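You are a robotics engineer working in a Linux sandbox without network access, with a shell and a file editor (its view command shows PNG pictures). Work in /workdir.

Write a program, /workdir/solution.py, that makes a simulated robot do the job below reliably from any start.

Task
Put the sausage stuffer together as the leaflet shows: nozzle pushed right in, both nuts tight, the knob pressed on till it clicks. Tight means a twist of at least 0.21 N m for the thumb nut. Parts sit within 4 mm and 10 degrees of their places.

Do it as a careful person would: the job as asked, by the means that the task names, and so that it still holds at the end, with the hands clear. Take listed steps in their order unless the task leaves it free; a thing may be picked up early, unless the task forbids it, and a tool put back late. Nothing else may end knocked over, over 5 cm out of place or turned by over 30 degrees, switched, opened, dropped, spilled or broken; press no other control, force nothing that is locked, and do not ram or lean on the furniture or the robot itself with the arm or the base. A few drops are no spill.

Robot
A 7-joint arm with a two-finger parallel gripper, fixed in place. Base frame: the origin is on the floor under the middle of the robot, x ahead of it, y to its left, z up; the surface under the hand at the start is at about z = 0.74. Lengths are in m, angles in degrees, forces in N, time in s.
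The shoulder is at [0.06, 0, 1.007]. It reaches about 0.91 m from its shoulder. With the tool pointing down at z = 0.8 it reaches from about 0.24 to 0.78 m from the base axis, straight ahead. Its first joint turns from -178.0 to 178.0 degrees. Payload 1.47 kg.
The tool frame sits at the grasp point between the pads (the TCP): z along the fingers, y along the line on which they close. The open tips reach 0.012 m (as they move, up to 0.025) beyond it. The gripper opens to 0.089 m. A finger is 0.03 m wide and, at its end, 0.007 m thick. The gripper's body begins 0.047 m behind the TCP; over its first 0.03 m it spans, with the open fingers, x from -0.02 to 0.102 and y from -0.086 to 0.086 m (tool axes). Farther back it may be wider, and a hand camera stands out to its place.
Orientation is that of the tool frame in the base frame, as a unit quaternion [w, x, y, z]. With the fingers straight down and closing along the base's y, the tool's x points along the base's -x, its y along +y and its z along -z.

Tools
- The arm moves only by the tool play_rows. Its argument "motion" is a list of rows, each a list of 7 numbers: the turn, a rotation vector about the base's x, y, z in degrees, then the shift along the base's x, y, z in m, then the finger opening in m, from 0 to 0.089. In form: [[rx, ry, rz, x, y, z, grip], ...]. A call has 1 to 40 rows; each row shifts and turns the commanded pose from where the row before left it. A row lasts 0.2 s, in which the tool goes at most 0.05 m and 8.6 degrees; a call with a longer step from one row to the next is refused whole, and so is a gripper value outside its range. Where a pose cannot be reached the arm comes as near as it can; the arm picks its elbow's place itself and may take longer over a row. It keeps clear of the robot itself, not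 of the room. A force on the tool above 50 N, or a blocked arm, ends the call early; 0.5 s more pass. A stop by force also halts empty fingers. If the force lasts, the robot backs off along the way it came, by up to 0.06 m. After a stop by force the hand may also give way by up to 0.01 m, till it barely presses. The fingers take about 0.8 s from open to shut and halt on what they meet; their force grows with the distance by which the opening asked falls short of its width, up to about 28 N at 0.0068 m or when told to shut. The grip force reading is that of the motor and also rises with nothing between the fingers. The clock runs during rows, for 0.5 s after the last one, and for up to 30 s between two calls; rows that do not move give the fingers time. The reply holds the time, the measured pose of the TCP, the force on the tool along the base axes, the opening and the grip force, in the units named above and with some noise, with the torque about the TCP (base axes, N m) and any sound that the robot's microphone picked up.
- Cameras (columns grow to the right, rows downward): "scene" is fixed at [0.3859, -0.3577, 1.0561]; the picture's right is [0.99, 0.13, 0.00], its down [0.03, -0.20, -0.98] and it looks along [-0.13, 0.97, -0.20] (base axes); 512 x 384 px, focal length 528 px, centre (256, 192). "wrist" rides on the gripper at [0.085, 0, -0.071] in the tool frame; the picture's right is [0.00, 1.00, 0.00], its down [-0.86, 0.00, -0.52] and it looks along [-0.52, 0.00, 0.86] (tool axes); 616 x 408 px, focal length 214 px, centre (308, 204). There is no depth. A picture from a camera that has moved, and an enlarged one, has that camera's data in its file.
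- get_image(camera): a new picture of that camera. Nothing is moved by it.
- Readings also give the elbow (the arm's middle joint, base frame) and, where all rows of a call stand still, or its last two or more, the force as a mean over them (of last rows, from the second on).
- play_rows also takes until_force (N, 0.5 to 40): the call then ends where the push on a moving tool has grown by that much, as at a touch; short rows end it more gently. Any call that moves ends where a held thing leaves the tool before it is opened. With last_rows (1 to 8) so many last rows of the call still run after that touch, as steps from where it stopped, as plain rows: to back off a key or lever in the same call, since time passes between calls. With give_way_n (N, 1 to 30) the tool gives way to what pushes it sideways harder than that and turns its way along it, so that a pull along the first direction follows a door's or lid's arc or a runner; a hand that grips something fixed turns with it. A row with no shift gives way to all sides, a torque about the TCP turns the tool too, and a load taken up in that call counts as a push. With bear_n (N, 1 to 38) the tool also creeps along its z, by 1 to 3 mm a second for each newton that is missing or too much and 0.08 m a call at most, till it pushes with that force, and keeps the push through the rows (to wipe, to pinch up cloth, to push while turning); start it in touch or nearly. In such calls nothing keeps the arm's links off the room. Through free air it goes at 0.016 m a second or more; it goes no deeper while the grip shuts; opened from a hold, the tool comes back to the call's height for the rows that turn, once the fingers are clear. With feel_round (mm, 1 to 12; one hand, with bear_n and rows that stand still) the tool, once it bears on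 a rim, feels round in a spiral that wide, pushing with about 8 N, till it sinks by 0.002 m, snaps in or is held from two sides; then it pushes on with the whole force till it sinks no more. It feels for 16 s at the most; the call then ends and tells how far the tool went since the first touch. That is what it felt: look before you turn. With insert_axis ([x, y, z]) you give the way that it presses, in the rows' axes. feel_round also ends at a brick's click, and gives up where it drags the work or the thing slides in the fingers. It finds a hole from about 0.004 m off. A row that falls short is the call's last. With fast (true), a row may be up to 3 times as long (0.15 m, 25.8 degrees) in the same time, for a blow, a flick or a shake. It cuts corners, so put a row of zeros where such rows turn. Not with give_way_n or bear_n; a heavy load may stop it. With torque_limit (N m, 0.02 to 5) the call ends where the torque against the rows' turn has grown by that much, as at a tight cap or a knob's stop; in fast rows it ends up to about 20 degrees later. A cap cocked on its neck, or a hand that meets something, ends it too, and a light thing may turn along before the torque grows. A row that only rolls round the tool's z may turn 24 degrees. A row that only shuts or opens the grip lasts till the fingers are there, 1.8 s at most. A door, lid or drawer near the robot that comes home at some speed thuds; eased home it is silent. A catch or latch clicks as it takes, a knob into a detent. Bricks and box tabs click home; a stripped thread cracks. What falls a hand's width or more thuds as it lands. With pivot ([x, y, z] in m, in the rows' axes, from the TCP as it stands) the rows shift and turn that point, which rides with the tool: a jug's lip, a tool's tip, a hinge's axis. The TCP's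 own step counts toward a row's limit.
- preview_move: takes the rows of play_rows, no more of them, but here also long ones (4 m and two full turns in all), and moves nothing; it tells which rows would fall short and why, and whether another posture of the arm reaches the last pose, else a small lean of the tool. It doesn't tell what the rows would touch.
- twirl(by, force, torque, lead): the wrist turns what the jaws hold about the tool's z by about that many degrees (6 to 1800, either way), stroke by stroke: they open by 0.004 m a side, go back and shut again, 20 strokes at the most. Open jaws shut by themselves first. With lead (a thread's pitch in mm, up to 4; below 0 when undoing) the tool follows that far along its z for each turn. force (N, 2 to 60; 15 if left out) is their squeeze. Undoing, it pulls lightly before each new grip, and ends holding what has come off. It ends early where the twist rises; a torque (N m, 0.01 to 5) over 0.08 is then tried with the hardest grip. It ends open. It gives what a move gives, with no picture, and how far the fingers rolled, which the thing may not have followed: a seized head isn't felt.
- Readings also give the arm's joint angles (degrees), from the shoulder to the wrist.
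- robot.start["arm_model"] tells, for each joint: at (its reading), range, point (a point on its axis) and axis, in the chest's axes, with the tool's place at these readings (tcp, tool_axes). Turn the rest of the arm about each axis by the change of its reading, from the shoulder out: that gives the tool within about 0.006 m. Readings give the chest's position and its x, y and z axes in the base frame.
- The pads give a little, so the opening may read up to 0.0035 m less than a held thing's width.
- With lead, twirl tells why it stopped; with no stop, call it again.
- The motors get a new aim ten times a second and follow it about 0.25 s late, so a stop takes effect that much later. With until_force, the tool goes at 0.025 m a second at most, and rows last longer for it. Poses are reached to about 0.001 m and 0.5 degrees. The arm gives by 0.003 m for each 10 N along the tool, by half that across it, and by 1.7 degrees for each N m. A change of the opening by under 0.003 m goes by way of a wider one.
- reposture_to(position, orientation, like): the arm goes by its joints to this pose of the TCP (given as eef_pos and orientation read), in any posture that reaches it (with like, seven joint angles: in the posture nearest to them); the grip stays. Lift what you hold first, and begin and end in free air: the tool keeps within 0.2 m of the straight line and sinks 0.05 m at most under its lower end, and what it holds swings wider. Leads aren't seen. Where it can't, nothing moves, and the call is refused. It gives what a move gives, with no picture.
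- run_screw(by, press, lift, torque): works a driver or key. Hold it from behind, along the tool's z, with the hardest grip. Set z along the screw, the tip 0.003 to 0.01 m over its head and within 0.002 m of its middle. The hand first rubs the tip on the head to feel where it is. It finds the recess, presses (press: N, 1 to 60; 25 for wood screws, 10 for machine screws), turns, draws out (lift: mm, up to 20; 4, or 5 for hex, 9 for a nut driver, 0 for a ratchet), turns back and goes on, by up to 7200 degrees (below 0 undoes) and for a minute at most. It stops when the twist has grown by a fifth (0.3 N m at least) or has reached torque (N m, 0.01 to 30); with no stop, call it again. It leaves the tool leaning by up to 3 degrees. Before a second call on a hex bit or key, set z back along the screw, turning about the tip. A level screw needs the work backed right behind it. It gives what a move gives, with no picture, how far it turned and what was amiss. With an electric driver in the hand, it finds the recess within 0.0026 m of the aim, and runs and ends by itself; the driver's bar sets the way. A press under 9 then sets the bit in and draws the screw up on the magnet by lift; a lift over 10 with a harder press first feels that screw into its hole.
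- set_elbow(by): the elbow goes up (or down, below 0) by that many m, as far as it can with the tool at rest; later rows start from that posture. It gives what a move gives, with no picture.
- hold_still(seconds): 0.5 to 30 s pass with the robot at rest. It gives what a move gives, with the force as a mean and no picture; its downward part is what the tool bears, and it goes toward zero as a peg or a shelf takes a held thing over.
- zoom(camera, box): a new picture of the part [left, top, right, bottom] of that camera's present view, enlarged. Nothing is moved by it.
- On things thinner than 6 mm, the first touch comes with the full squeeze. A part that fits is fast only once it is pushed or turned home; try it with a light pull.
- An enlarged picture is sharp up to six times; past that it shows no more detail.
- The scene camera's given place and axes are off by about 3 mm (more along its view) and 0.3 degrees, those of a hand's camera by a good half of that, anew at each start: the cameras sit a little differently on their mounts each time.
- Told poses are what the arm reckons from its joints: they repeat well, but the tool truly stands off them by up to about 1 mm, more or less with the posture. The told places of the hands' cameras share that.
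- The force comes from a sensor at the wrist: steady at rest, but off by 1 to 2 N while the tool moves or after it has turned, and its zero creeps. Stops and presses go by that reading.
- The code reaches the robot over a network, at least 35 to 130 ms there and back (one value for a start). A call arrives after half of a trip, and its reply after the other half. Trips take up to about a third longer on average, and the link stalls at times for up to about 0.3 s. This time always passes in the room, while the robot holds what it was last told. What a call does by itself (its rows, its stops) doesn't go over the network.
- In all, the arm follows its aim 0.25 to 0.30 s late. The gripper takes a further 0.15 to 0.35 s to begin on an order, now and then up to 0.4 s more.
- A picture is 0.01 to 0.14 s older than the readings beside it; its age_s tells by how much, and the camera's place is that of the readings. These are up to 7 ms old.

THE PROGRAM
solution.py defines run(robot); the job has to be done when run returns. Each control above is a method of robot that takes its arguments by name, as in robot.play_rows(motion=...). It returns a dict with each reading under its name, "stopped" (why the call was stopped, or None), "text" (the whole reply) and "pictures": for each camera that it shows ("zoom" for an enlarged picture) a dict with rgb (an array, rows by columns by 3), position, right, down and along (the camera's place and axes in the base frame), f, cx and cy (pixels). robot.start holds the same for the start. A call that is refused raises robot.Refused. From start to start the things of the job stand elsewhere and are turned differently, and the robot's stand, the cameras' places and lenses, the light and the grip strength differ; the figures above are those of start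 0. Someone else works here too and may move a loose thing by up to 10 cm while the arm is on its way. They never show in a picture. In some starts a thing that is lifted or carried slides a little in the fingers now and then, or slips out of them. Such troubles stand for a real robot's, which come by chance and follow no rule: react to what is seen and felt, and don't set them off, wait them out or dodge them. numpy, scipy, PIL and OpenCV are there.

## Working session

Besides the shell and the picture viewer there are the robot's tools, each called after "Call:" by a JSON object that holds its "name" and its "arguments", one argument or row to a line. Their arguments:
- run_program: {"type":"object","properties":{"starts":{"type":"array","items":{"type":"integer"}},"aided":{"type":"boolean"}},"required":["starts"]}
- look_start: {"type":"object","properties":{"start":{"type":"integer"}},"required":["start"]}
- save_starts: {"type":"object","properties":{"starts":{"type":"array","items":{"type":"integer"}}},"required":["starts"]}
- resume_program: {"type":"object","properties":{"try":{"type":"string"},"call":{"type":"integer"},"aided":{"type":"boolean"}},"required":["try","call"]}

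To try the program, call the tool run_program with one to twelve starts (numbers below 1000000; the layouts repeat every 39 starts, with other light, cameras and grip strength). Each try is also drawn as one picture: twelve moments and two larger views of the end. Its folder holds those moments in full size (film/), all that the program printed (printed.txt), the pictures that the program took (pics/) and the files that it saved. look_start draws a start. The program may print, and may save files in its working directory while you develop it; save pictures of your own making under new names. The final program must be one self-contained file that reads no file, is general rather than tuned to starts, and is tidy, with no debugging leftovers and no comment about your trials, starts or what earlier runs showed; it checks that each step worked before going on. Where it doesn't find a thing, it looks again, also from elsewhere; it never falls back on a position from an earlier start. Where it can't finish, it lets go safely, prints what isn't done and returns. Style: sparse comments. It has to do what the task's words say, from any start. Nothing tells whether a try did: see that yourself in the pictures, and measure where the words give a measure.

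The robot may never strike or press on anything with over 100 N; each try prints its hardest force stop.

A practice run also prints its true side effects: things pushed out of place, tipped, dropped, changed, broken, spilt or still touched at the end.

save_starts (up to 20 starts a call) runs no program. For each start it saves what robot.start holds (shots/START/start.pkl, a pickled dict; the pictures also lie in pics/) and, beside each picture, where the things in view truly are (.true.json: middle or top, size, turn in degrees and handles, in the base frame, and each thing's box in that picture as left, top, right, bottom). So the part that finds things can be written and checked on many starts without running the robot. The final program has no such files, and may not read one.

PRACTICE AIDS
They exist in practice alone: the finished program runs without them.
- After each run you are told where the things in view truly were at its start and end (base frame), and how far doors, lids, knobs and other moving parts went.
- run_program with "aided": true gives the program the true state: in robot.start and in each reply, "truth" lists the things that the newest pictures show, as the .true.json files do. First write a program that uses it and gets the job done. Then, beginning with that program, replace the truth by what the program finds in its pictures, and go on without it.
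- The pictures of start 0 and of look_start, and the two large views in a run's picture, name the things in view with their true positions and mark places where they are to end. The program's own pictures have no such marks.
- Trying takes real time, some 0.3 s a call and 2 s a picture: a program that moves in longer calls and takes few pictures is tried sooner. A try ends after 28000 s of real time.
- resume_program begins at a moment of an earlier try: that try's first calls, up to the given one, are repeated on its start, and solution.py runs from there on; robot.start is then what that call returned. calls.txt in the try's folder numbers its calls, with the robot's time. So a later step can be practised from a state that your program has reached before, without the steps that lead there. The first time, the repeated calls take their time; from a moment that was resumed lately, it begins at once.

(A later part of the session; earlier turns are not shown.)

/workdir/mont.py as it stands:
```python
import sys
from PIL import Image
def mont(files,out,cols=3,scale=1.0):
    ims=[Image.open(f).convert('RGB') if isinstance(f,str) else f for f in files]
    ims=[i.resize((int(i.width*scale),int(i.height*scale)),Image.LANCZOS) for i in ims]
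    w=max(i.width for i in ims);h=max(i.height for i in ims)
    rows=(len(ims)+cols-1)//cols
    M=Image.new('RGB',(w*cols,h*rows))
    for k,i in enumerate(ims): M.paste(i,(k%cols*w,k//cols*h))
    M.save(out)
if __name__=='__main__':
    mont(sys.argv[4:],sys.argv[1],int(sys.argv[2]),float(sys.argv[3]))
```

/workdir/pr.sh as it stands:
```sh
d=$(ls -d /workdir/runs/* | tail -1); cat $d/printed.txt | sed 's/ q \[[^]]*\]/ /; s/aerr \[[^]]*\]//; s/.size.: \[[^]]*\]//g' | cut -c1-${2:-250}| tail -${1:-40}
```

Call:
{"name": "resume_program", "arguments": {
  "try": "009_start13",
  "call": 58,
  "aided": true
}}

```text
start 13: the program ran to its end; ended at 321 s after 77 calls; force stops 0; side effects: none; picture: runs/015_start13/film.png
truly, at the start (base frame, m): stuffer barrel middle [0.275, 0.608, 0.809], turned -20.0 degrees; stuffer nozzle middle [0.124, 0.634, 0.771], turned -45.0 degrees; stuffer piston middle [0.444, 0.287, 0.837], turned 57.0 degrees; stuffer crossbar middle [0.609, 0.282, 0.76], turned -43.0 degrees; stop ring middle [0.471, 0.421, 0.763], turned -91.0 degrees; thumb nut middle [0.291, 0.361, 0.763], turned -84.0 degrees; thumb nut middle [0.403, 0.231, 0.763], turned 66.0 degrees; palm knob middle [0.515, 0.214, 0.771], turned -33.0 degrees
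truly, at the end (base frame, m): stuffer barrel middle [0.338, 0.466, 0.823], turned -44.0 degrees; stuffer nozzle middle [0.293, 0.419, 0.784], turned -43.0 degrees; stuffer piston middle [0.347, 0.474, 0.856], turned 58.0 degrees; stuffer crossbar middle [0.346, 0.474, 0.885], turned -45.0 degrees; stop ring middle [0.471, 0.421, 0.763], turned -91.0 degrees; thumb nut middle [0.301, 0.519, 0.901], turned 91.0 degrees; thumb nut middle [0.403, 0.231, 0.763], turned 66.0 degrees; palm knob middle [0.515, 0.214, 0.771], turned -33.0 degrees; stuffer frame middle [0.347, 0.474, 0.83], turned -45.0 degrees; long blue board middle [0.325, 0.453, 0.756], turned -45.0 degrees; sausage stuffer leaflet middle [0.577, 0.599, 0.873], turned -45.0 degrees
 137.5, -4.3, 30.9, -19.4] None []
 t 140.5 p [0.2914, 0.3603, 0.9997] err [ 0.4 -0.7 -0.3] aerr [-0.4   0.12 -0.23] F [0.5, -0.3, -0.1] M [0.0, 0.08, -0.01] g 0.03 27.6 q [45.3, -9.0, 11.3, 121.0, 1.7, 68.2, -24.0] None []
 t 141.5 p [0.2912, 0.3606, 0.9992] err [ 0.2 -0.4 -0.8] aerr [-0.25  0.26 -0.1 ] F [0.8, -0.6, -0.2] M [0.05, 0.1, -0.01] g 0.03 27.8 q [42.9, -8.9, 13.6, 120.9, 2.3, 68.2, 5.5] None []
 t 143.7 p [0.3016, 0.5188, 1.0004] err [ 0.5 -0.5  0.4] aerr [-0.25  0.26  0.05] F [0.6, -0.1, 0.0] M [-0.05, 0.08, -0.02] g 0.03 28.2 q [54.0, 19.9, 13.5, 86.3, -4.6, 74.8, 17.9] None []
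 t 146.0 p [0.3016, 0.5194, 0.9428] err [ 0.5  0.1 -0.2] aerr [-0.25  0.26  0.05] F [0.6, -0.2, 0.3] M [-0.02, 0.07, 0.0] g 0.03 28.3 q [53.7, 21.6, 13.5, 93.3, -5.2, 66.2, 18.3] None []
insert nut t 148.0 p [0.3015, 0.5189, 0.932] err [ 0.4 -0.4 11. ] aerr [-0.25  0.26  0.05] F [-0.1, -0.3, -0.4] M [-0.01, 0.02, 0.0] g 0.03 28.6 q [53.7, 22.0, 13.5, 94.5, -5.4, 64.5, 18.5] stopped in row 5: the force on the tool changed by as much as was asked; the commanded pose now lies on the row's line, as far along as the tool got []
[('humb nut', [0.302, 0.52, 0.914], -114.0, 1, [0.905, 0.923]), ('humb nut', [0.403, 0.231, 0.763], 66.0, 0, [0.754, 0.772])]
twirl t 210.7 p [0.3013, 0.5194, 0.929] err [-0.2  0.5 -3. ] aerr [   0.53   -0.24 -140.38] F [-0.4, 0.0, 0.0] M [0.04, -0.04, -0.01] g 0.0448 0.2 q [62.4, 21.0, 3.2, 96.0, -1.7, 62.5, 156.5] None ['fingers rolled: 1040.0', 'strokes: 7']
[('humb nut', [0.301, 0.519, 0.905], -75.0, 0, [0.896, 0.914]), ('humb nut', [0.403, 0.231, 0.763], 66.0, 0, [0.754, 0.772])]
237.71522188186646
twirl t 273.5 p [0.3014, 0.5194, 0.9258] err [-0.1  0.5 -6.2] aerr [  -0.55   -0.41 -141.27] F [0.0, 0.3, 0.1] M [-0.03, 0.01, 0.0] g 0.0448 0.1 q [61.2, 21.8, 4.4, 95.3, -1.5, 63.1, 157.2] None ['fingers rolled: 900.0', 'strokes: 6']
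[('humb nut', [0.301, 0.519, 0.902], 104.0, 0, [0.893, 0.911]), ('humb nut', [0.403, 0.231, 0.763], 66.0, 0, [0.754, 0.772])]
321.4721989631653
twirl t 320.8 p [0.3014, 0.5193, 0.9253] err [-0.1  0.4 -6.7] aerr [0.02 0.27 5.23] F [-0.3, 0.1, -0.3] M [-0.01, -0.03, 0.0] g 0.0448 0.1 q [43.6, 23.8, 25.4, 94.9, -10.6, 64.1, 16.6] the twist at the wrist rose to the torque asked for ['fingers rolled: 370.0', 'strokes: 5', 'stopped: the twist at the wrist rose to the torque asked for']
[('humb nut', [0.301, 0.519, 0.901], 91.0, 0, [0.892, 0.91]), ('humb nut', [0.403, 0.231, 0.763], 66.0, 0, [0.754, 0.772])]
403.7734215259552
```

```bash
cd /workdir; sh pr.sh 100 420 | grep -v '^ t' ; cd $(ls -d runs/* | tail -1); python3 ../../mont.py ../../tmp/m.png 4 0.75 piston0_held.png piston_hov.png piston_hovs.png piston_done.png crossbar0_held.png bar_hov.png bar_hovs.png bar_done.png nut0_held.png nut_hov.png nut_hovs.png nut_t*.png
```

```text
repost t 80.4 p [0.2997, 0.3598, 1.0601] err [ 38.4 -28.9  30.1]  F [0.2, 0.7, -0.6] M [-0.11, 0.04, 0.01] g 0.0403 0.0  None []
[('r barrel', [0.338, 0.466, 0.823], -45.0, 0, [0.768, 0.878]), ('r nozzle', [0.293, 0.42, 0.785], -43.0, 94, [0.766, 0.803]), ('er frame', [0.347, 0.474, 0.83], -45.0, 0, [0.754, 0.907])]
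close t 89.2 p [0.4439, 0.2869, 0.8984] err [-0.1 -0.1 -0.6]  F [-0.1, 0.4, -0.4] M [-0.06, 0.01, 0.0] g 0.012 27.8  None []
insert piston t 101.5 p [0.3469, 0.4748, 0.9174] err [0.5 0.8 6.4]  F [0.2, -0.3, 0.6] M [0.09, 0.01, 0.01] g 0.012 28.1  stopped in row 30: the force on the tool changed by as much as was asked; the commanded pose now lies on the row's line, as far along as the tool got []
[('r barrel', [0.338, 0.466, 0.823], -45.0, 0, [0.768, 0.878]), ('r piston', [0.347, 0.475, 0.856], 58.0, 0, [0.772, 0.94])]
[('r barrel', [0.338, 0.466, 0.823], -45.0, 0, [0.768, 0.878]), ('r piston', [0.347, 0.474, 0.856], 58.0, 0, [0.772, 0.939])]
63.11876893043518
close t 113.5 p [0.6093, 0.2815, 0.7796] err [ 0.3 -0.5 -0.4]  F [-0.3, 0.1, 0.2] M [0.09, 0.04, -0.01] g 0.03 27.6  None []
insert bar t 125.7 p [0.3465, 0.4736, 0.9042] err [ 0.1 -0.4  2.2]  F [-0.8, -1.3, 2.9] M [-0.08, 0.02, 0.05] g 0.03 27.6  None []
[('r piston', [0.347, 0.474, 0.856], 58.0, 0, [0.772, 0.939]), ('crossbar', [0.346, 0.474, 0.885], -45.0, 0, [0.879, 0.892])]
[('r piston', [0.347, 0.474, 0.856], 58.0, 0, [0.772, 0.939]), ('crossbar', [0.346, 0.474, 0.885], -45.0, 0, [0.879, 0.892])]
108.3058352470398
close t 138.6 p [0.2905, 0.3603, 0.7815] err [-0.5 -0.7 -0.5]  F [-0.8, -1.3, -0.1] M [0.13, -0.06, 0.09] g 0.03 28.0  None []
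insert nut t 148.0 p [0.3015, 0.5189, 0.932] err [ 0.4 -0.4 11. ]  F [-0.1, -0.3, -0.4] M [-0.01, 0.02, 0.0] g 0.03 28.6  stopped in row 5: the force on the tool changed by as much as was asked; the commanded pose now lies on the row's line, as far along as the tool got []
[('humb nut', [0.302, 0.52, 0.914], -114.0, 1, [0.905, 0.923]), ('humb nut', [0.403, 0.231, 0.763], 66.0, 0, [0.754, 0.772])]
twirl t 210.7 p [0.3013, 0.5194, 0.929] err [-0.2  0.5 -3. ]  F [-0.4, 0.0, 0.0] M [0.04, -0.04, -0.01] g 0.0448 0.2  None ['fingers rolled: 1040.0', 'strokes: 7']
[('humb nut', [0.301, 0.519, 0.905], -75.0, 0, [0.896, 0.914]), ('humb nut', [0.403, 0.231, 0.763], 66.0, 0, [0.754, 0.772])]
237.71522188186646
twirl t 273.5 p [0.3014, 0.5194, 0.9258] err [-0.1  0.5 -6.2]  F [0.0, 0.3, 0.1] M [-0.03, 0.01, 0.0] g 0.0448 0.1  None ['fingers rolled: 900.0', 'strokes: 6']
[('humb nut', [0.301, 0.519, 0.902], 104.0, 0, [0.893, 0.911]), ('humb nut', [0.403, 0.231, 0.763], 66.0, 0, [0.754, 0.772])]
321.4721989631653
twirl t 320.8 p [0.3014, 0.5193, 0.9253] err [-0.1  0.4 -6.7]  F [-0.3, 0.1, -0.3] M [-0.01, -0.03, 0.0] g 0.0448 0.1  the twist at the wrist rose to the torque asked for ['fingers rolled: 370.0', 'strokes: 5', 'stopped: the twist at the wrist rose to the torque asked for']
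[('humb nut', [0.301, 0.519, 0.901], 91.0, 0, [0.892, 0.91]), ('humb nut', [0.403, 0.231, 0.763], 66.0, 0, [0.754, 0.772])]
403.7734215259552
```

View /workdir/tmp/m.png

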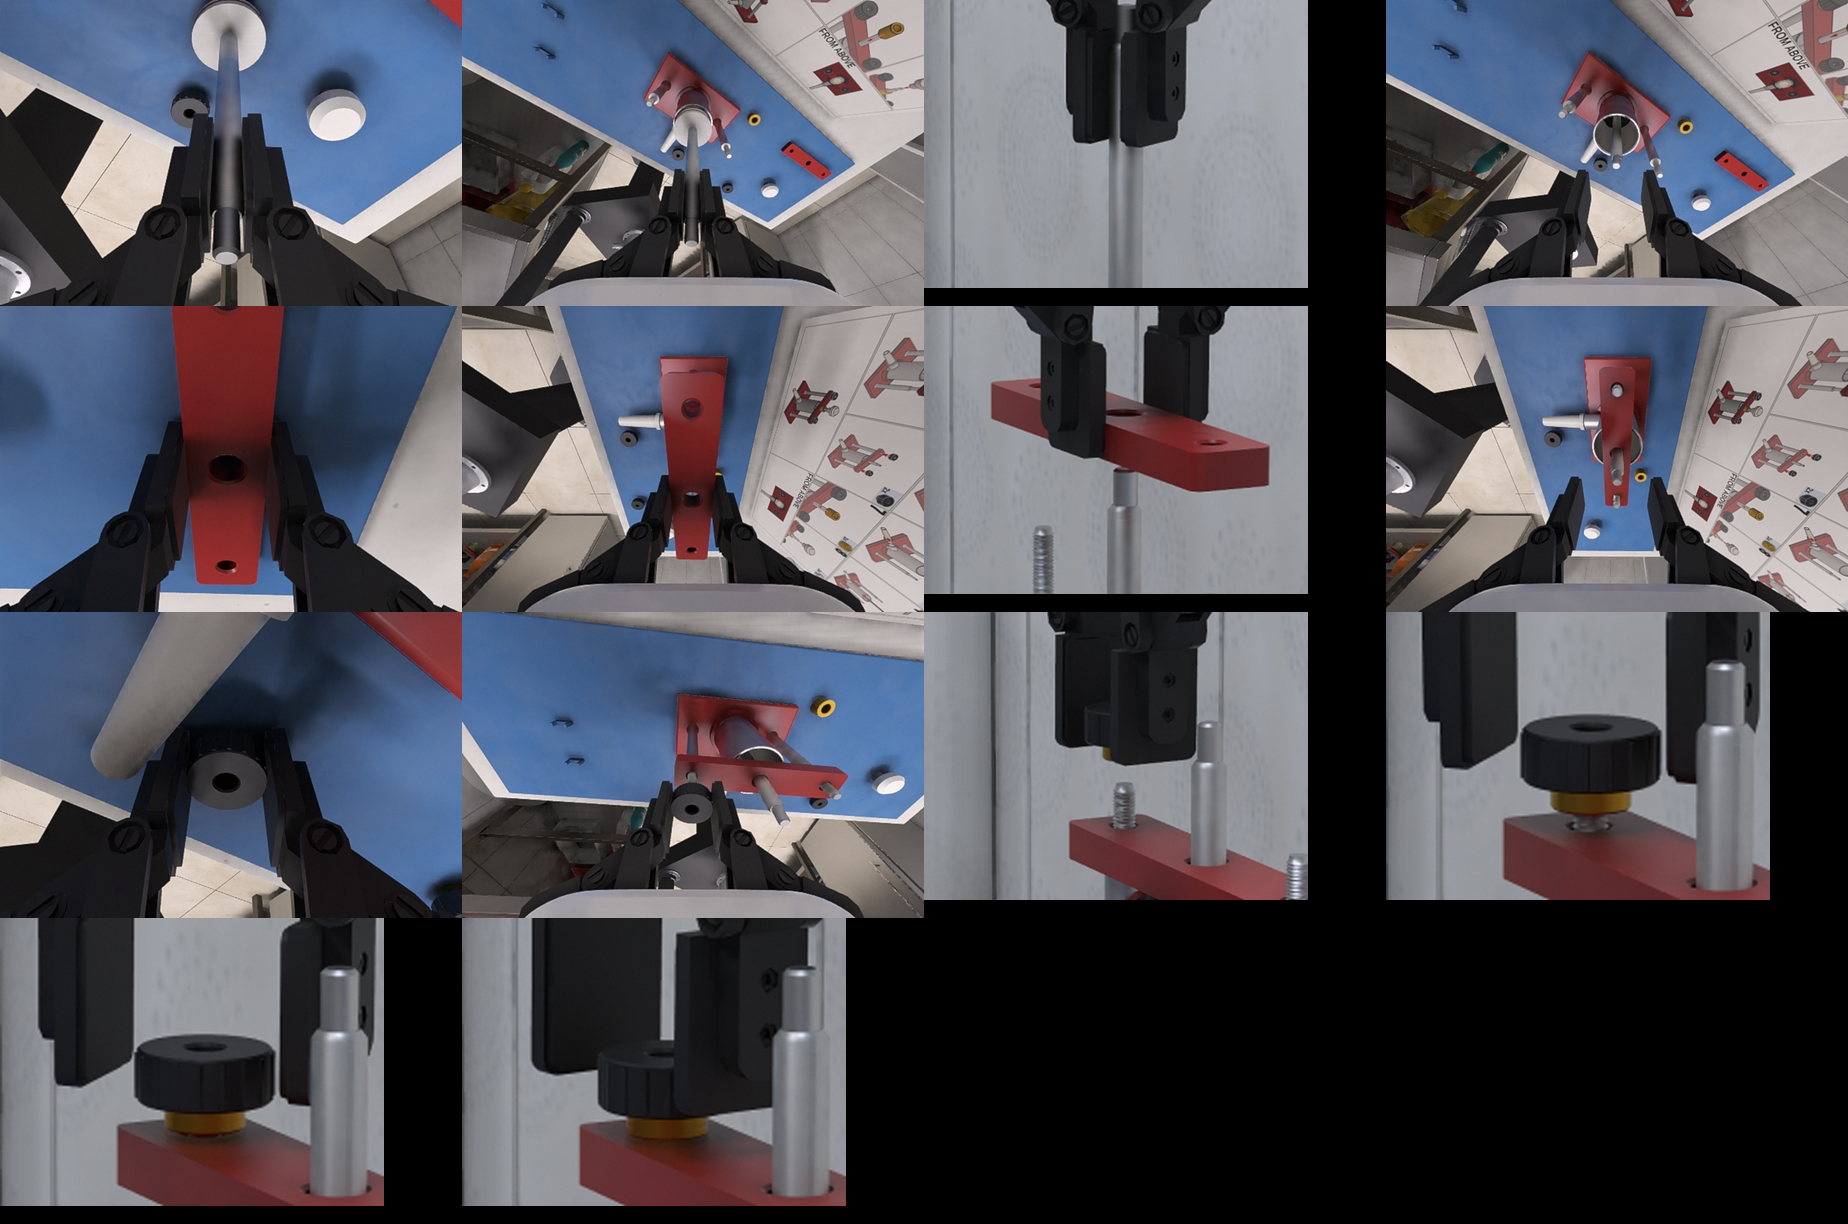

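```bash
cd /workdir; ls; cat lib0.py; cat e3h.py; nproc; free -g
```

```text
e1.py
e2.py
e2b.py
e3.py
e3h.py
e4.py
lib0.py
mont.py
pics
pr.sh
rect.py
runs
shots
solution.py
start0
t.py
tmp
tr.py
import numpy as np, pickle, time
from PIL import Image
from scipy.spatial.transform import Rotation as Rot
def quatR(q): return Rot.from_quat([q[1],q[2],q[3],q[0]]).as_matrix()
def down(yaw):
    # tool x heading = yaw+180
    return Rot.from_euler('z',yaw,degrees=True).as_matrix()@np.diag([-1.,1,-1])
def rv(axis,deg):
    a=np.array(axis,float);return Rot.from_rotvec(a/np.linalg.norm(a)*np.radians(deg)).as_matrix()
class Arm:
    def __init__(s,robot):
        s.r=robot; s.last=robot.start; s.grip=0.089; s.shots=[]
        if 'eef_pos' not in s.last or len(s.last['pictures'])<2:
            s.last=robot.hold_still(seconds=0.5)
            s.last['pictures']={c:robot.get_image(camera=c)['pictures'][c] for c in('scene','wrist')}
        s.first=s.last
        s.p=np.array(s.last['eef_pos']); s.R=quatR(s.last['orientation'])
    def note(s,r,tag=''):
        s.last=r
        print(tag,'t',r['time_s'],'p',r['eef_pos'],'err',np.round((np.array(r['eef_pos'])-s.p)*1000,1),'aerr',np.round(Rot.from_matrix(quatR(r['orientation'])@s.R.T).as_rotvec(degrees=True),2),'F',r['contact_force'],'M',r['moment'],'g',r['grip_width'],r['grip_force'],'q',r['joint angles'],r['stopped'],[l for l in r['text'].split('\n') if l.split(':')[0] not in('time_s','eef_pos','orientation','contact_force','moment','grip_width','grip_force','joint angles','elbow','chest position','chest axes',"joints allow a turn about the tool's z of",'mean force') and l!=r['stopped']])
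        return r
    def sync(s):
        s.p=np.array(s.last['eef_pos']); s.R=quatR(s.last['orientation'])
    def go(s,p=None,R=None,grip=None,step=0.045,astep=8,tag='',hold=0,**k):
        p=s.p if p is None else np.array(p,float); R=s.R if R is None else R
        if grip is not None: s.grip=grip
        d=p-s.p; w=Rot.from_matrix(R@s.R.T).as_rotvec(degrees=True)
        n=int(max(1,np.ceil(np.linalg.norm(d)/step),np.ceil(np.linalg.norm(w)/astep)))
        rows=[[*(w/n),*(d/n),s.grip]]*n+[[0]*6+[s.grip]]*hold
        rows=[[float(x) for x in r] for r in rows]
        s.p=p;s.R=R
        for i in range(0,len(rows),40):
            r=s.note(s.r.play_rows(motion=rows[i:i+40],**k),tag)
            if r['stopped'] or 'out of reach' in r['text']: s.sync();break
        return r
    def shot(s,name,cam='wrist',at=None,half=None):
        if at is None: r=s.r.get_image(camera=cam);p=r['pictures'][cam]
        else:
            c=s.cam(cam); d=np.array(at)-c['position']; z=d@c['along']
            u=c['cx']+c['f']*(d@c['right'])/z; v=c['cy']+c['f']*(d@c['down'])/z; h=half*c['f']/z
            H,W=c['rgb'].shape[:2]; w=h*W/H
            u=np.clip(u,w,W-w);v=np.clip(v,h,H-h)
            r=s.r.zoom(camera=cam,box=[float(u-w),float(v-h),float(u+w),float(v+h)]);p=r['pictures']['zoom']
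        Image.fromarray(p['rgb']).save(name+'.png')
        pickle.dump(dict(pic=p,pos=s.last['eef_pos'],quat=s.last['orientation'],grip=s.last['grip_width'],truth=r.get('truth'),q=s.last['joint angles'],text=r['text']),open(name+'.pkl','wb'))
        return p
    def cam(s,cam):
        c=dict(s.first['pictures'][cam])
        if cam=='wrist':
            R0=quatR(s.first['orientation']);p0=np.array(s.first['eef_pos'])
            R=quatR(s.last['orientation']);p=np.array(s.last['eef_pos']);D=R@R0.T
            c['position']=p+D@(c['position']-p0)
            for k in('right','down','along'):c[k]=D@c[k]
        return c
Z=0.754
def U(d): return np.array([np.cos(np.radians(d)),np.sin(np.radians(d))])
def tilt(yaw,t): return rv([*U(yaw+90),0],t)@down(yaw)
F=np.array([0.3461,0.4737]);fy=-45; ex=U(fy);ey=U(fy+90)
def setup(robot):
    global a
    a=Arm(robot); a.yaw=np.degrees(np.arctan2(a.R[1,1],a.R[0,1]))-90
    a.yaw=(a.yaw+270)%360-270
def g(n,i=0):
    T=a.r.get_image(camera='scene')['truth']
    return [t for t in T if n in t['name']][i]
def turn(yaw):
    while True:
        d=(yaw-a.yaw); s=np.clip(d,-120,120); a.yaw+=s; a.go(R=down(a.yaw),astep=23)
        if abs(d)<=120: break
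2
               total        used        free      shared  buff/cache   available
Mem:               3           0           3           0           0           3
Swap:              0           0           0
```

```bash
cd /workdir; cat e4.py; cat rect.py; cat mont.py; cat tr.py; cat pr.sh; ls runs; ls runs/005_start4 | head -80; ls shots/0 shots/0/pics
```

```text
def show(*n): 
    T=a.r.get_image(camera='scene')['truth']
    print([(t['name'][-8:],t['centre'],t['yaw'],t['tilt'],t['foot_top_z']) for t in T if any(k in t['name'] for k in n)])
def quat(R):
    x,y,z,w=Rot.from_matrix(R).as_quat(); return [w,x,y,z]
def pick(n,h,op,yaw,i=0,top=1.05):
    for k in range(3):
        P=np.array(g(n,i)['centre'][:2])
        a.go([*P,max(0.97,a.p[2])],grip=op); turn(yaw); a.go([*P,Z+h+0.04],hold=1); a.shot(n+f'{i}_pre')
        a.go([*P,Z+h],step=0.02); a.go(grip=0.0,tag='close'); a.shot(n+f'{i}_held',at=a.p-[0,0,.02],half=.06)
        if not a.go([*P,top])['stopped']: break
def put(n,xy,z0,z1,f=6):
    a.go([*xy,a.p[2]]); a.go([*xy,z0],hold=2); a.shot(n+'_hov'); a.shot(n+'_hovs','scene',[*xy,z0-0.03],0.05)
    a.go([*xy,z1],step=0.004,until_force=f,tag='insert '+n)
def run(robot):
    t0=time.time()
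    setup(robot); a.grip=0
    E=np.array([*ey,0]); F=np.array([0.3464,0.4740])
    a.go(a.p+E*0.003,step=0.002); a.go(a.p-E*0.002); a.go(grip=0.04); a.go(a.p-a.R[:,2]*0.05); a.go([*a.p[:2],1.03])
    a.note(robot.reposture_to(position=[0.3,0.36,1.06],orientation=quat(down(-100)),like=[56,-15,0,115,0,80,-24]),'repost'); a.sync(); a.R=down(-100); a.yaw=-100
    a.go(hold=1); a.sync(); a.go(R=down(-100))
    show('nozzle','barrel','frame')
    pick('piston',0.145,0.04,-100,top=1.06)
    put('piston',F,Z+0.124+0.145+0.008,Z+0.145+0.012); show('piston','barrel')
    a.go(grip=0.04); a.go(a.p+[0,0,.07]); show('piston','barrel'); a.shot('piston_done'); print(time.time()-t0)
    pick('crossbar',0.026,0.06,-43,top=1.0); a.go([*F,1.0]); turn(-45)
    put('bar',F,Z+0.184+0.026+0.008,Z+0.026+0.122); show('piston','crossbar')
    a.go(grip=0.05); a.go(a.p+[0,0,.07]); show('piston','crossbar'); a.shot('bar_done'); print(time.time()-t0)
    P=F-ex*0.064
    pick('nut',0.028,0.05,-100,top=1.0); turn(-130)
    put('nut',P,Z+0.153+0.028+0.008,Z+0.028+0.139,4); show('nut')
    for k in range(5):
        r=a.note(robot.twirl(by=1800,force=15,torque=0.25,lead=1.25),'twirl'); show('nut'); print(time.time()-t0)
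        a.shot(f'nut_t{k}','scene',[*P,Z+0.15],0.03)
        if k>=2 and 'twist' in r['text']: break
import numpy as np, cv2, pickle
def proj(c,P):
    d=P-c['position']; z=d@c['along']
    return np.stack([c['cx']+c['f']*(d@c['right'])/z,c['cy']+c['f']*(d@c['down'])/z],-1)
def rect(c,o,ex,ey,xr,yr,s,grid=5,gain=1):
    xs=np.arange(xr[0],xr[1],1/s);ys=np.arange(yr[1],yr[0],-1/s)
    X,Y=np.meshgrid(xs,ys);P=np.array(o)+(X[...,None]*np.array(ex)+Y[...,None]*np.array(ey))/1000
    uv=proj(c,P).astype(np.float32)-0.5
    im=cv2.remap(c['rgb'],uv[...,0],uv[...,1],cv2.INTER_CUBIC)
    im=np.clip(255*(im/255.)**(1/gain),0,255).astype(np.uint8)
    ov=im.copy()
    for x in range(int(np.ceil(xr[0]/grid))*grid,xr[1],grid):
        u=int((x-xr[0])*s);cv2.line(ov,(u,0),(u,len(ys)),(0,255,0),1)
    for y in range(int(np.ceil(yr[0]/grid))*grid,yr[1],grid):
        v=int((yr[1]-y)*s);cv2.line(ov,(0,v),(len(xs),v),(0,255,0),1)
    im=cv2.addWeighted(im,.78,ov,.22,0)
    for x in range(int(np.ceil(xr[0]/grid/2))*grid*2,xr[1],grid*2):cv2.putText(im,str(x),(int((x-xr[0])*s),12),0,.4,(255,255,0),1)
    for y in range(int(np.ceil(yr[0]/grid/2))*grid*2,yr[1],grid*2):cv2.putText(im,str(y),(0,int((yr[1]-y)*s)),0,.4,(255,255,0),1)
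    return im
def side(c,o,*a,**k):
    d=np.array(o)-c['position'];d[2]=0;d/=np.linalg.norm(d)
    return rect(c,o,[d[1],-d[0],0],[0,0,1],*a,**k)
import sys
from PIL import Image
def mont(files,out,cols=3,scale=1.0):
    ims=[Image.open(f).convert('RGB') if isinstance(f,str) else f for f in files]
    ims=[i.resize((int(i.width*scale),int(i.height*scale)),Image.LANCZOS) for i in ims]
    w=max(i.width for i in ims);h=max(i.height for i in ims)
    rows=(len(ims)+cols-1)//cols
    M=Image.new('RGB',(w*cols,h*rows))
    for k,i in enumerate(ims): M.paste(i,(k%cols*w,k//cols*h))
    M.save(out)
if __name__=='__main__':
    mont(sys.argv[4:],sys.argv[1],int(sys.argv[2]),float(sys.argv[3]))
import pickle,json,sys,glob,os
for s in sorted(int(os.path.basename(p)) for p in glob.glob('shots/*')):
    d=pickle.load(open(f'shots/{s}/start.pkl','rb'))
    print('==',s,d['eef_pos'],d['orientation'],d['joint angles'],d['chest position'],'scene',d['pictures']['scene']['position'],d['pictures']['scene']['along'],d['pictures']['scene']['f'],d['pictures']['wrist']['f'])
    T={}
    for c in('scene','wrist'):
        for t in json.load(open(f'shots/{s}/pics/000_{c}.true.json'))['things']:
            T.setdefault((t['name'],tuple(t['centre'])),[t,''])[1]+=c[0]
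    for k,(t,c) in sorted(T.items()):
        print('   %-18s'%t['name'],t['centre'],t['size'],t['yaw'],t['tilt'],t['foot_top_z'],c)
d=$(ls -d /workdir/runs/* | tail -1); cat $d/printed.txt | sed 's/ q \[[^]]*\]/ /; s/aerr \[[^]]*\]//; s/.size.: \[[^]]*\]//g' | cut -c1-${2:-250}| tail -${1:-40}
002_start0
004_start4
005_start4
006_start13
007_start13
008_start13
009_start13
010_start13
011_start13
012_start13
013_start13
014_start13
015_start13
barrel_s.pkl
barrel_s.png
barrel_w.pkl
barrel_w.png
barrel_z.pkl
barrel_z.png
calls.txt
crossbar_s.pkl
crossbar_s.png
crossbar_w.pkl
crossbar_w.png
crossbar_z.pkl
crossbar_z.png
film
film.png
frame_s.pkl
frame_s.png
frame_w.pkl
frame_w.png
frame_z.pkl
frame_z.png
grip0.pkl
grip0.png
grip1.pkl
grip1.png
grip2.pkl
grip2.png
grip3.pkl
grip3.png
gripS0.pkl
gripS0.png
gripS1.pkl
gripS1.png
gripS2.pkl
gripS2.png
gripS3.pkl
gripS3.png
gripS4.pkl
gripS4.png
gripS5.pkl
gripS5.png
knob_s.pkl
knob_s.png
knob_w.pkl
knob_w.png
knob_z.pkl
knob_z.png
nozzle_s.pkl
nozzle_s.png
nozzle_w.pkl
nozzle_w.png
nozzle_z.pkl
nozzle_z.png
nut_s.pkl
nut_s.png
nut_w.pkl
nut_w.png
nut_z.pkl
nut_z.png
ov.pkl
ov.png
pics
piston_s.pkl
piston_s.png
piston_w.pkl
piston_w.png
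piston_z.pkl
piston_z.png
printed.txt
ring_s.pkl
ring_s.png
ring_w.pkl
ring_w.png
ring_z.pkl
ring_z.png
solution.py
shots/0:
pics
start.pkl

shots/0/pics:
000_scene.json
000_scene.png
000_scene.true.json
000_wrist.json
000_wrist.png
000_wrist.true.json
```

```bash
cd /workdir; python3 mont.py tmp/m.png 3 1 shots/{0,1,4,10,17,22}/pics/000_scene.png; python3 mont.py tmp/m2.png 3 0.9 runs/005_start4/{ov,barrel_w,barrel_z,frame_w,frame_z,nut_z,knob_z,nozzle_z,ring_z,crossbar_z,piston_z,grip0}.png; python3 -c "
import pickle
d=pickle.load(open('shots/0/start.pkl','rb'))
for k,v in d.items():
    if k!='pictures': print(k,':',v)
for c,p in d['pictures'].items(): print(c,{k:v for k,v in p.items() if k!='rgb'})
"; python3 tr.py | head -60
```

```text
stopped : None
text : time_s: 0.0
eef_pos: [0.4177, 0.1988, 1.0475]
orientation: [-0.001, 0.001, 1.0, -0.001]
contact_force: [0.0, 0.0, 0.0]
moment: [0.0, 0.0, 0.0]
grip_width: 0.0889
grip_force: 0.0
joint angles: [64.9, -16.1, -31.4, 117.7, -8.6, 76.4, -143.3]
elbow: [0.069, -0.0461, 1.301]
chest position: [-0.0001, -0.0001, 1.007]
chest axes: [[1.0, 0.0, 0.0], [0.0, 1.0, 0.0], [0.0, 0.0, 1.0]]
time_s : 0.0
eef_pos : [0.4177, 0.1988, 1.0475]
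orientation : [-0.001, 0.001, 1.0, -0.001]
contact_force : [0.0, 0.0, 0.0]
moment : [0.0, 0.0, 0.0]
grip_width : 0.0889
grip_force : 0.0
joint angles : [64.9, -16.1, -31.4, 117.7, -8.6, 76.4, -143.3]
elbow : [0.069, -0.0461, 1.301]
chest position : [-0.0001, -0.0001, 1.007]
chest axes : [[1.0, 0.0, 0.0], [0.0, 1.0, 0.0], [0.0, 0.0, 1.0]]
arm_model : {'at': [64.94, -16.13, -31.37, 117.71, -8.57, 76.4, -143.26], 'range': [[-175.0, 175.0], [-116.0, 118.0], [-175.0, 175.0], [-3.0, 181.0], [-175.0, 175.0], [-95.0, 178.0], [-175.0, 175.0]], 'point': [[0.06, 0.0, 0.0], [0.06, 0.0, 0.0], [0.0255, -0.0737, 0.2815], [0.0685, -0.0463, 0.2939], [0.357, 0.1537, 0.2873], [0.357, 0.1537, 0.2873], [0.4179, 0.199, 0.1902]], 'axis': [[0.0, 0.0, 1.0], [-0.9058, 0.4236, 0.0], [-0.1177, -0.2517, 0.9606], [-0.5616, 0.8147, 0.1447], [0.7798, 0.5796, -0.2367], [-0.5965, 0.8026, -0.0001], [-0.0012, -0.0011, -1.0]], 'slides': [False, False, False, False, False, False, False], 'tcp': [0.4177, 0.1988, 0.0404], 'tool_axes': [[-1.0, 0.0021, 0.0012], [0.0021, 1.0, -0.0011], [-0.0012, -0.0011, -1.0]]}
scene {'position': array([ 0.3859, -0.3577,  1.0561]), 'right': array([0.9915, 0.1299, 0.    ]), 'down': array([ 0.0257, -0.1964, -0.9802]), 'along': array([-0.1273,  0.9719, -0.198 ]), 'f': 527.5, 'cx': 256.0, 'cy': 192.0, 'age_s': 0.033}
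wrist {'position': array([0.3328, 0.2005, 1.1191]), 'right': array([ 0.0022,  1.    , -0.0012]), 'down': array([ 0.8573, -0.0012,  0.5148]), 'along': array([ 0.5148, -0.0021, -0.8573]), 'f': 214.5, 'cx': 308.0, 'cy': 204.0, 'age_s': 0.045}
== 0 [0.4177, 0.1988, 1.0475] [-0.001, 0.001, 1.0, -0.001] [64.9, -16.1, -31.4, 117.7, -8.6, 76.4, -143.3] [-0.0001, -0.0001, 1.007] scene [ 0.3859 -0.3577  1.0561] [-0.1273  0.9719 -0.198 ] 527.5 214.5
   palm knob          [0.431, 0.236, 0.771] [0.042, 0.042, 0.034] 105.0 0 [0.754, 0.788] sw
   stop ring          [0.271, 0.383, 0.763] [0.024, 0.023, 0.018] 6.0 0 [0.754, 0.772] sw
   stuffer barrel     [0.275, 0.678, 0.809] [0.058, 0.08, 0.11] -20.0 0 [0.754, 0.864] sw
   stuffer crossbar   [0.481, 0.413, 0.76] [0.16, 0.03, 0.013] 149.0 0 [0.754, 0.767] sw
   stuffer frame      [0.346, 0.544, 0.83] [0.18, 0.1, 0.153] -45.0 0 [0.754, 0.907] sw
   stuffer nozzle     [0.125, 0.704, 0.771] [0.026, 0.026, 0.088] -45.0 90 [0.758, 0.784] sw
   stuffer piston     [0.237, 0.469, 0.837] [0.051, 0.049, 0.167] 75.0 0 [0.754, 0.921] sw
   thumb nut          [0.326, 0.283, 0.754] [0.03, 0.029, 0.018] -45.0 90 [0.734, 0.775] sw
   thumb nut          [0.345, 0.41, 0.763] [0.03, 0.029, 0.018] 86.0 0 [0.754, 0.772] sw
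== 1 [0.4571, -0.0471, 1.0654] [0.001, -0.001, 1.0, -0.001] [77.7, -44.4, -58.5, 114.1, -36.8, 92.4, -153.6] [0.0002, 0.0, 1.0069] scene [0.211  0.8358 1.2605] [ 0.1467 -0.8765 -0.4586] 496.2 214.5
   long blue board    [0.45, 0.09, 0.756] [0.88, 0.3, 0.032] -90.0 0 [0.74, 0.772] sw
   palm knob          [0.316, -0.261, 0.771] [0.042, 0.042, 0.034] 83.0 0 [0.754, 0.788] sw
   sausage stuffer leaflet [0.727, 0.074, 0.873] [0.42, 0.193, 0.265] -89.0 0 [0.74, 1.005] sw
   stop ring          [0.28, 0.089, 0.749] [0.024, 0.023, 0.018] 159.0 0 [0.74, 0.758] sw
   stuffer barrel     [0.31, 0.241, 0.809] [0.058, 0.08, 0.11] 145.0 0 [0.754, 0.864] sw
   stuffer crossbar   [0.535, -0.161, 0.76] [0.16, 0.03, 0.013] 132.0 0 [0.754, 0.767] sw
   stuffer frame      [0.48, 0.09, 0.83] [0.18, 0.1, 0.153] -90.0 0 [0.754, 0.907] sw
   stuffer nozzle     [0.436, 0.36, 0.771] [0.026, 0.026, 0.088] -90.0 90 [0.757, 0.785] sw
   stuffer piston     [0.372, 0.113, 0.837] [0.051, 0.049, 0.167] 61.0 0 [0.754, 0.921] sw
   thumb nut          [0.377, -0.092, 0.763] [0.03, 0.029, 0.018] 38.0 0 [0.754, 0.772] sw
   thumb nut          [0.416, -0.033, 0.763] [0.03, 0.029, 0.018] -112.0 0 [0.754, 0.772] sw
== 2 [0.2774, 0.3019, 1.011] [0.0, 0.0, 1.0, 0.0] [54.2, -20.3, 0.0, 130.0, 0.0, 70.3, -125.8] [0.0001, -0.0001, 1.0068] scene [-0.1837  0.779   1.1219] [ 0.6504 -0.7153 -0.2557] 527.5 214.5
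   long blue board    [0.45, 0.19, 0.756] [0.88, 0.3, 0.032] -90.0 0 [0.74, 0.772] sw
   palm knob          [0.348, -0.118, 0.771] [0.042, 0.042, 0.034] -175.0 0 [0.754, 0.788] sw
   stop ring          [0.354, 0.326, 0.763] [0.024, 0.023, 0.018] -158.0 0 [0.754, 0.772] sw
   stuffer barrel     [0.364, 0.25, 0.809] [0.058, 0.08, 0.11] -61.0 0 [0.754, 0.864] sw
   stuffer crossbar   [0.53, 0.016, 0.76] [0.16, 0.03, 0.013] 154.0 0 [0.754, 0.767] sw
   stuffer frame      [0.48, 0.19, 0.83] [0.18, 0.1, 0.153] -90.0 0 [0.754, 0.907] sw
   stuffer nozzle     [0.436, 0.46, 0.771] [0.026, 0.026, 0.088] -90.0 90 [0.758, 0.784] sw
   stuffer piston     [0.341, 0.121, 0.837] [0.051, 0.049, 0.167] 174.0 0 [0.754, 0.921] sw
   thumb nut          [0.311, -0.009, 0.763] [0.03, 0.029, 0.018] 57.0 0 [0.754, 0.772] sw
   thumb nut          [0.403, 0.066, 0.763] [0.03, 0.029, 0.018] -151.0 0 [0.754, 0.772] sw
== 3 [0.2034, 0.2947, 1.0333] [0.0, 0.001, 1.0, 0.0] [60.5, -29.7, 2.8, 133.6, 1.4, 76.1, -117.3] [-0.0002, 0.0001, 1.0069] scene [ 0.6947 -0.6354  1.2478] [-0.2625  0.9185 -0.2958] 527.5 214.5
   long blue board    [0.361, 0.559, 0.756] [0.88, 0.3, 0.032] -45.0 0 [0.74, 0.772] sw
   palm knob          [0.488, 0.231, 0.771] [0.042, 0.042, 0.034] -66.0 0 [0.754, 0.788] sw
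   stop ring          [0.398, 0.367, 0.763] [0.024, 0.023, 0.018] -92.0 0 [0.754, 0.772] sw
   stuffer barrel     [0.258, 0.671, 0.809] [0.058, 0.08, 0.11] 76.0 0 [0.754, 0.864] sw
   stuffer crossbar   [0.584, 0.447, 0.76] [0.16, 0.03, 0.013] -154.0 0 [0.754, 0.767] sw
   stuffer frame      [0.382, 0.58, 0.83] [0.18, 0.1, 0.153] -45.0 0 [0.754, 0.907] sw
   stuffer nozzle     [0.16, 0.739, 0.771] [0.026, 0.026, 0.088] -45.0 90 [0.757, 0.785] sw
   stuffer piston     [0.595, 0.26, 0.837] [0.051, 0.049, 0.167] -133.0 0 [0.754, 0.921] sw
   thumb nut          [0.404, 0.287, 0.754] [0.03, 0.029, 0.018] 119.0 57 [0.732, 0.776] sw
   thumb nut          [0.508, 0.359, 0.763] [0.03, 0.029, 0.018] 122.0 0 [0.754, 0.772] sw
== 4 [0.2324, 0.4305, 1.0967] [0.0, 0.0, 1.0, 0.0] [65.8, -2.6, 2.3, 98.6, 0.1, 84.1, -111.9] [-0.0001, 0.0001, 1.007] scene [-0.4958  0.5211  1.2224] [ 0.9185 -0.0866 -0.3858] 527.5 214.5
   long blue board    [0.325, 0.523, 0.756] [0.88, 0.3, 0.032] -45.0 0 [0.74, 0.772] sw
   palm knob          [0.447, 0.24, 0.771] [0.042, 0.042, 0.034] 28.0 0 [0.754, 0.788] sw
   stop ring          [0.322, 0.412, 0.763] [0.024, 0.023, 0.018] -102.0 0 [0.754, 0.772] sw
   stuffer barrel     [0.275, 0.678, 0.809] [0.058, 0.08, 0.11] -20.0 0 [0.754, 0.864] sw
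   stuffer crossbar   [0.569, 0.262, 0.76] [0.16, 0.03, 0.013] -10.0 0 [0.754, 0.767] sw
   stuffer frame      [0.346, 0.544, 0.83] [0.18, 0.1, 0.153] -45.0 0 [0.754, 0.907] sw
   stuffer nozzle     [0.124, 0.704, 0.771] [0.026, 0.026, 0.088] -45.0 90 [0.758, 0.784] sw
   stuffer piston     [0.219, 0.503, 0.837] [0.051, 0.049, 0.167] -100.0 0 [0.754, 0.921] sw
   thumb nut          [0.36, 0.325, 0.763] [0.03, 0.029, 0.018] 81.0 0 [0.754, 0.772] sw
   thumb nut          [0.431, 0.34, 0.763] [0.03, 0.029, 0.018] 31.0 0 [0.754, 0.772] sw
== 5 [0.4517, 0.2847, 1.0086] [0.0, -0.001, 1.0, 0.0] [31.5, 1.4, 4.5, 108.4, -0.1, 70.2, -144.0] [-0.0, -0.0002, 1.0069] scene [ 0.3606 -0.7895  1.1762] [ 0.1825  0.9178 -0.3525] 497.4 214.5
   long blue board    [0.6, 0.09, 0.756] [0.88, 0.3, 0.032] -90.0 0 [0.74, 0.772] sw
   palm knob          [0.485, -0.274, 0.771] [0.042, 0.042, 0.034] -113.0 0 [0.754, 0.788] sw
   stop ring          [0.476, -0.016, 0.763] [0.024, 0.023, 0.018] -10.0 0 [0.754, 0.772] sw
   stuffer barrel     [0.674, 0.235, 0.809] [0.058, 0.08, 0.11] -65.0 0 [0.754, 0.864] swTraceback (most recent call last):
  File "/workdir/tr.py", line 10, in <module>
    print('   %-18s'%t['name'],t['centre'],t['size'],t['yaw'],t['tilt'],t['foot_top_z'],c)
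    ~~~~~^^^^^^^^^^^^^^^^^^^^^^^^^^^^^^^^^^^^^^^^^^^^^^^^^^^^^^^^^^^^^^^^^^^^^^^^^^^^^^^^^
BrokenPipeError: [Errno 32] Broken pipe
```

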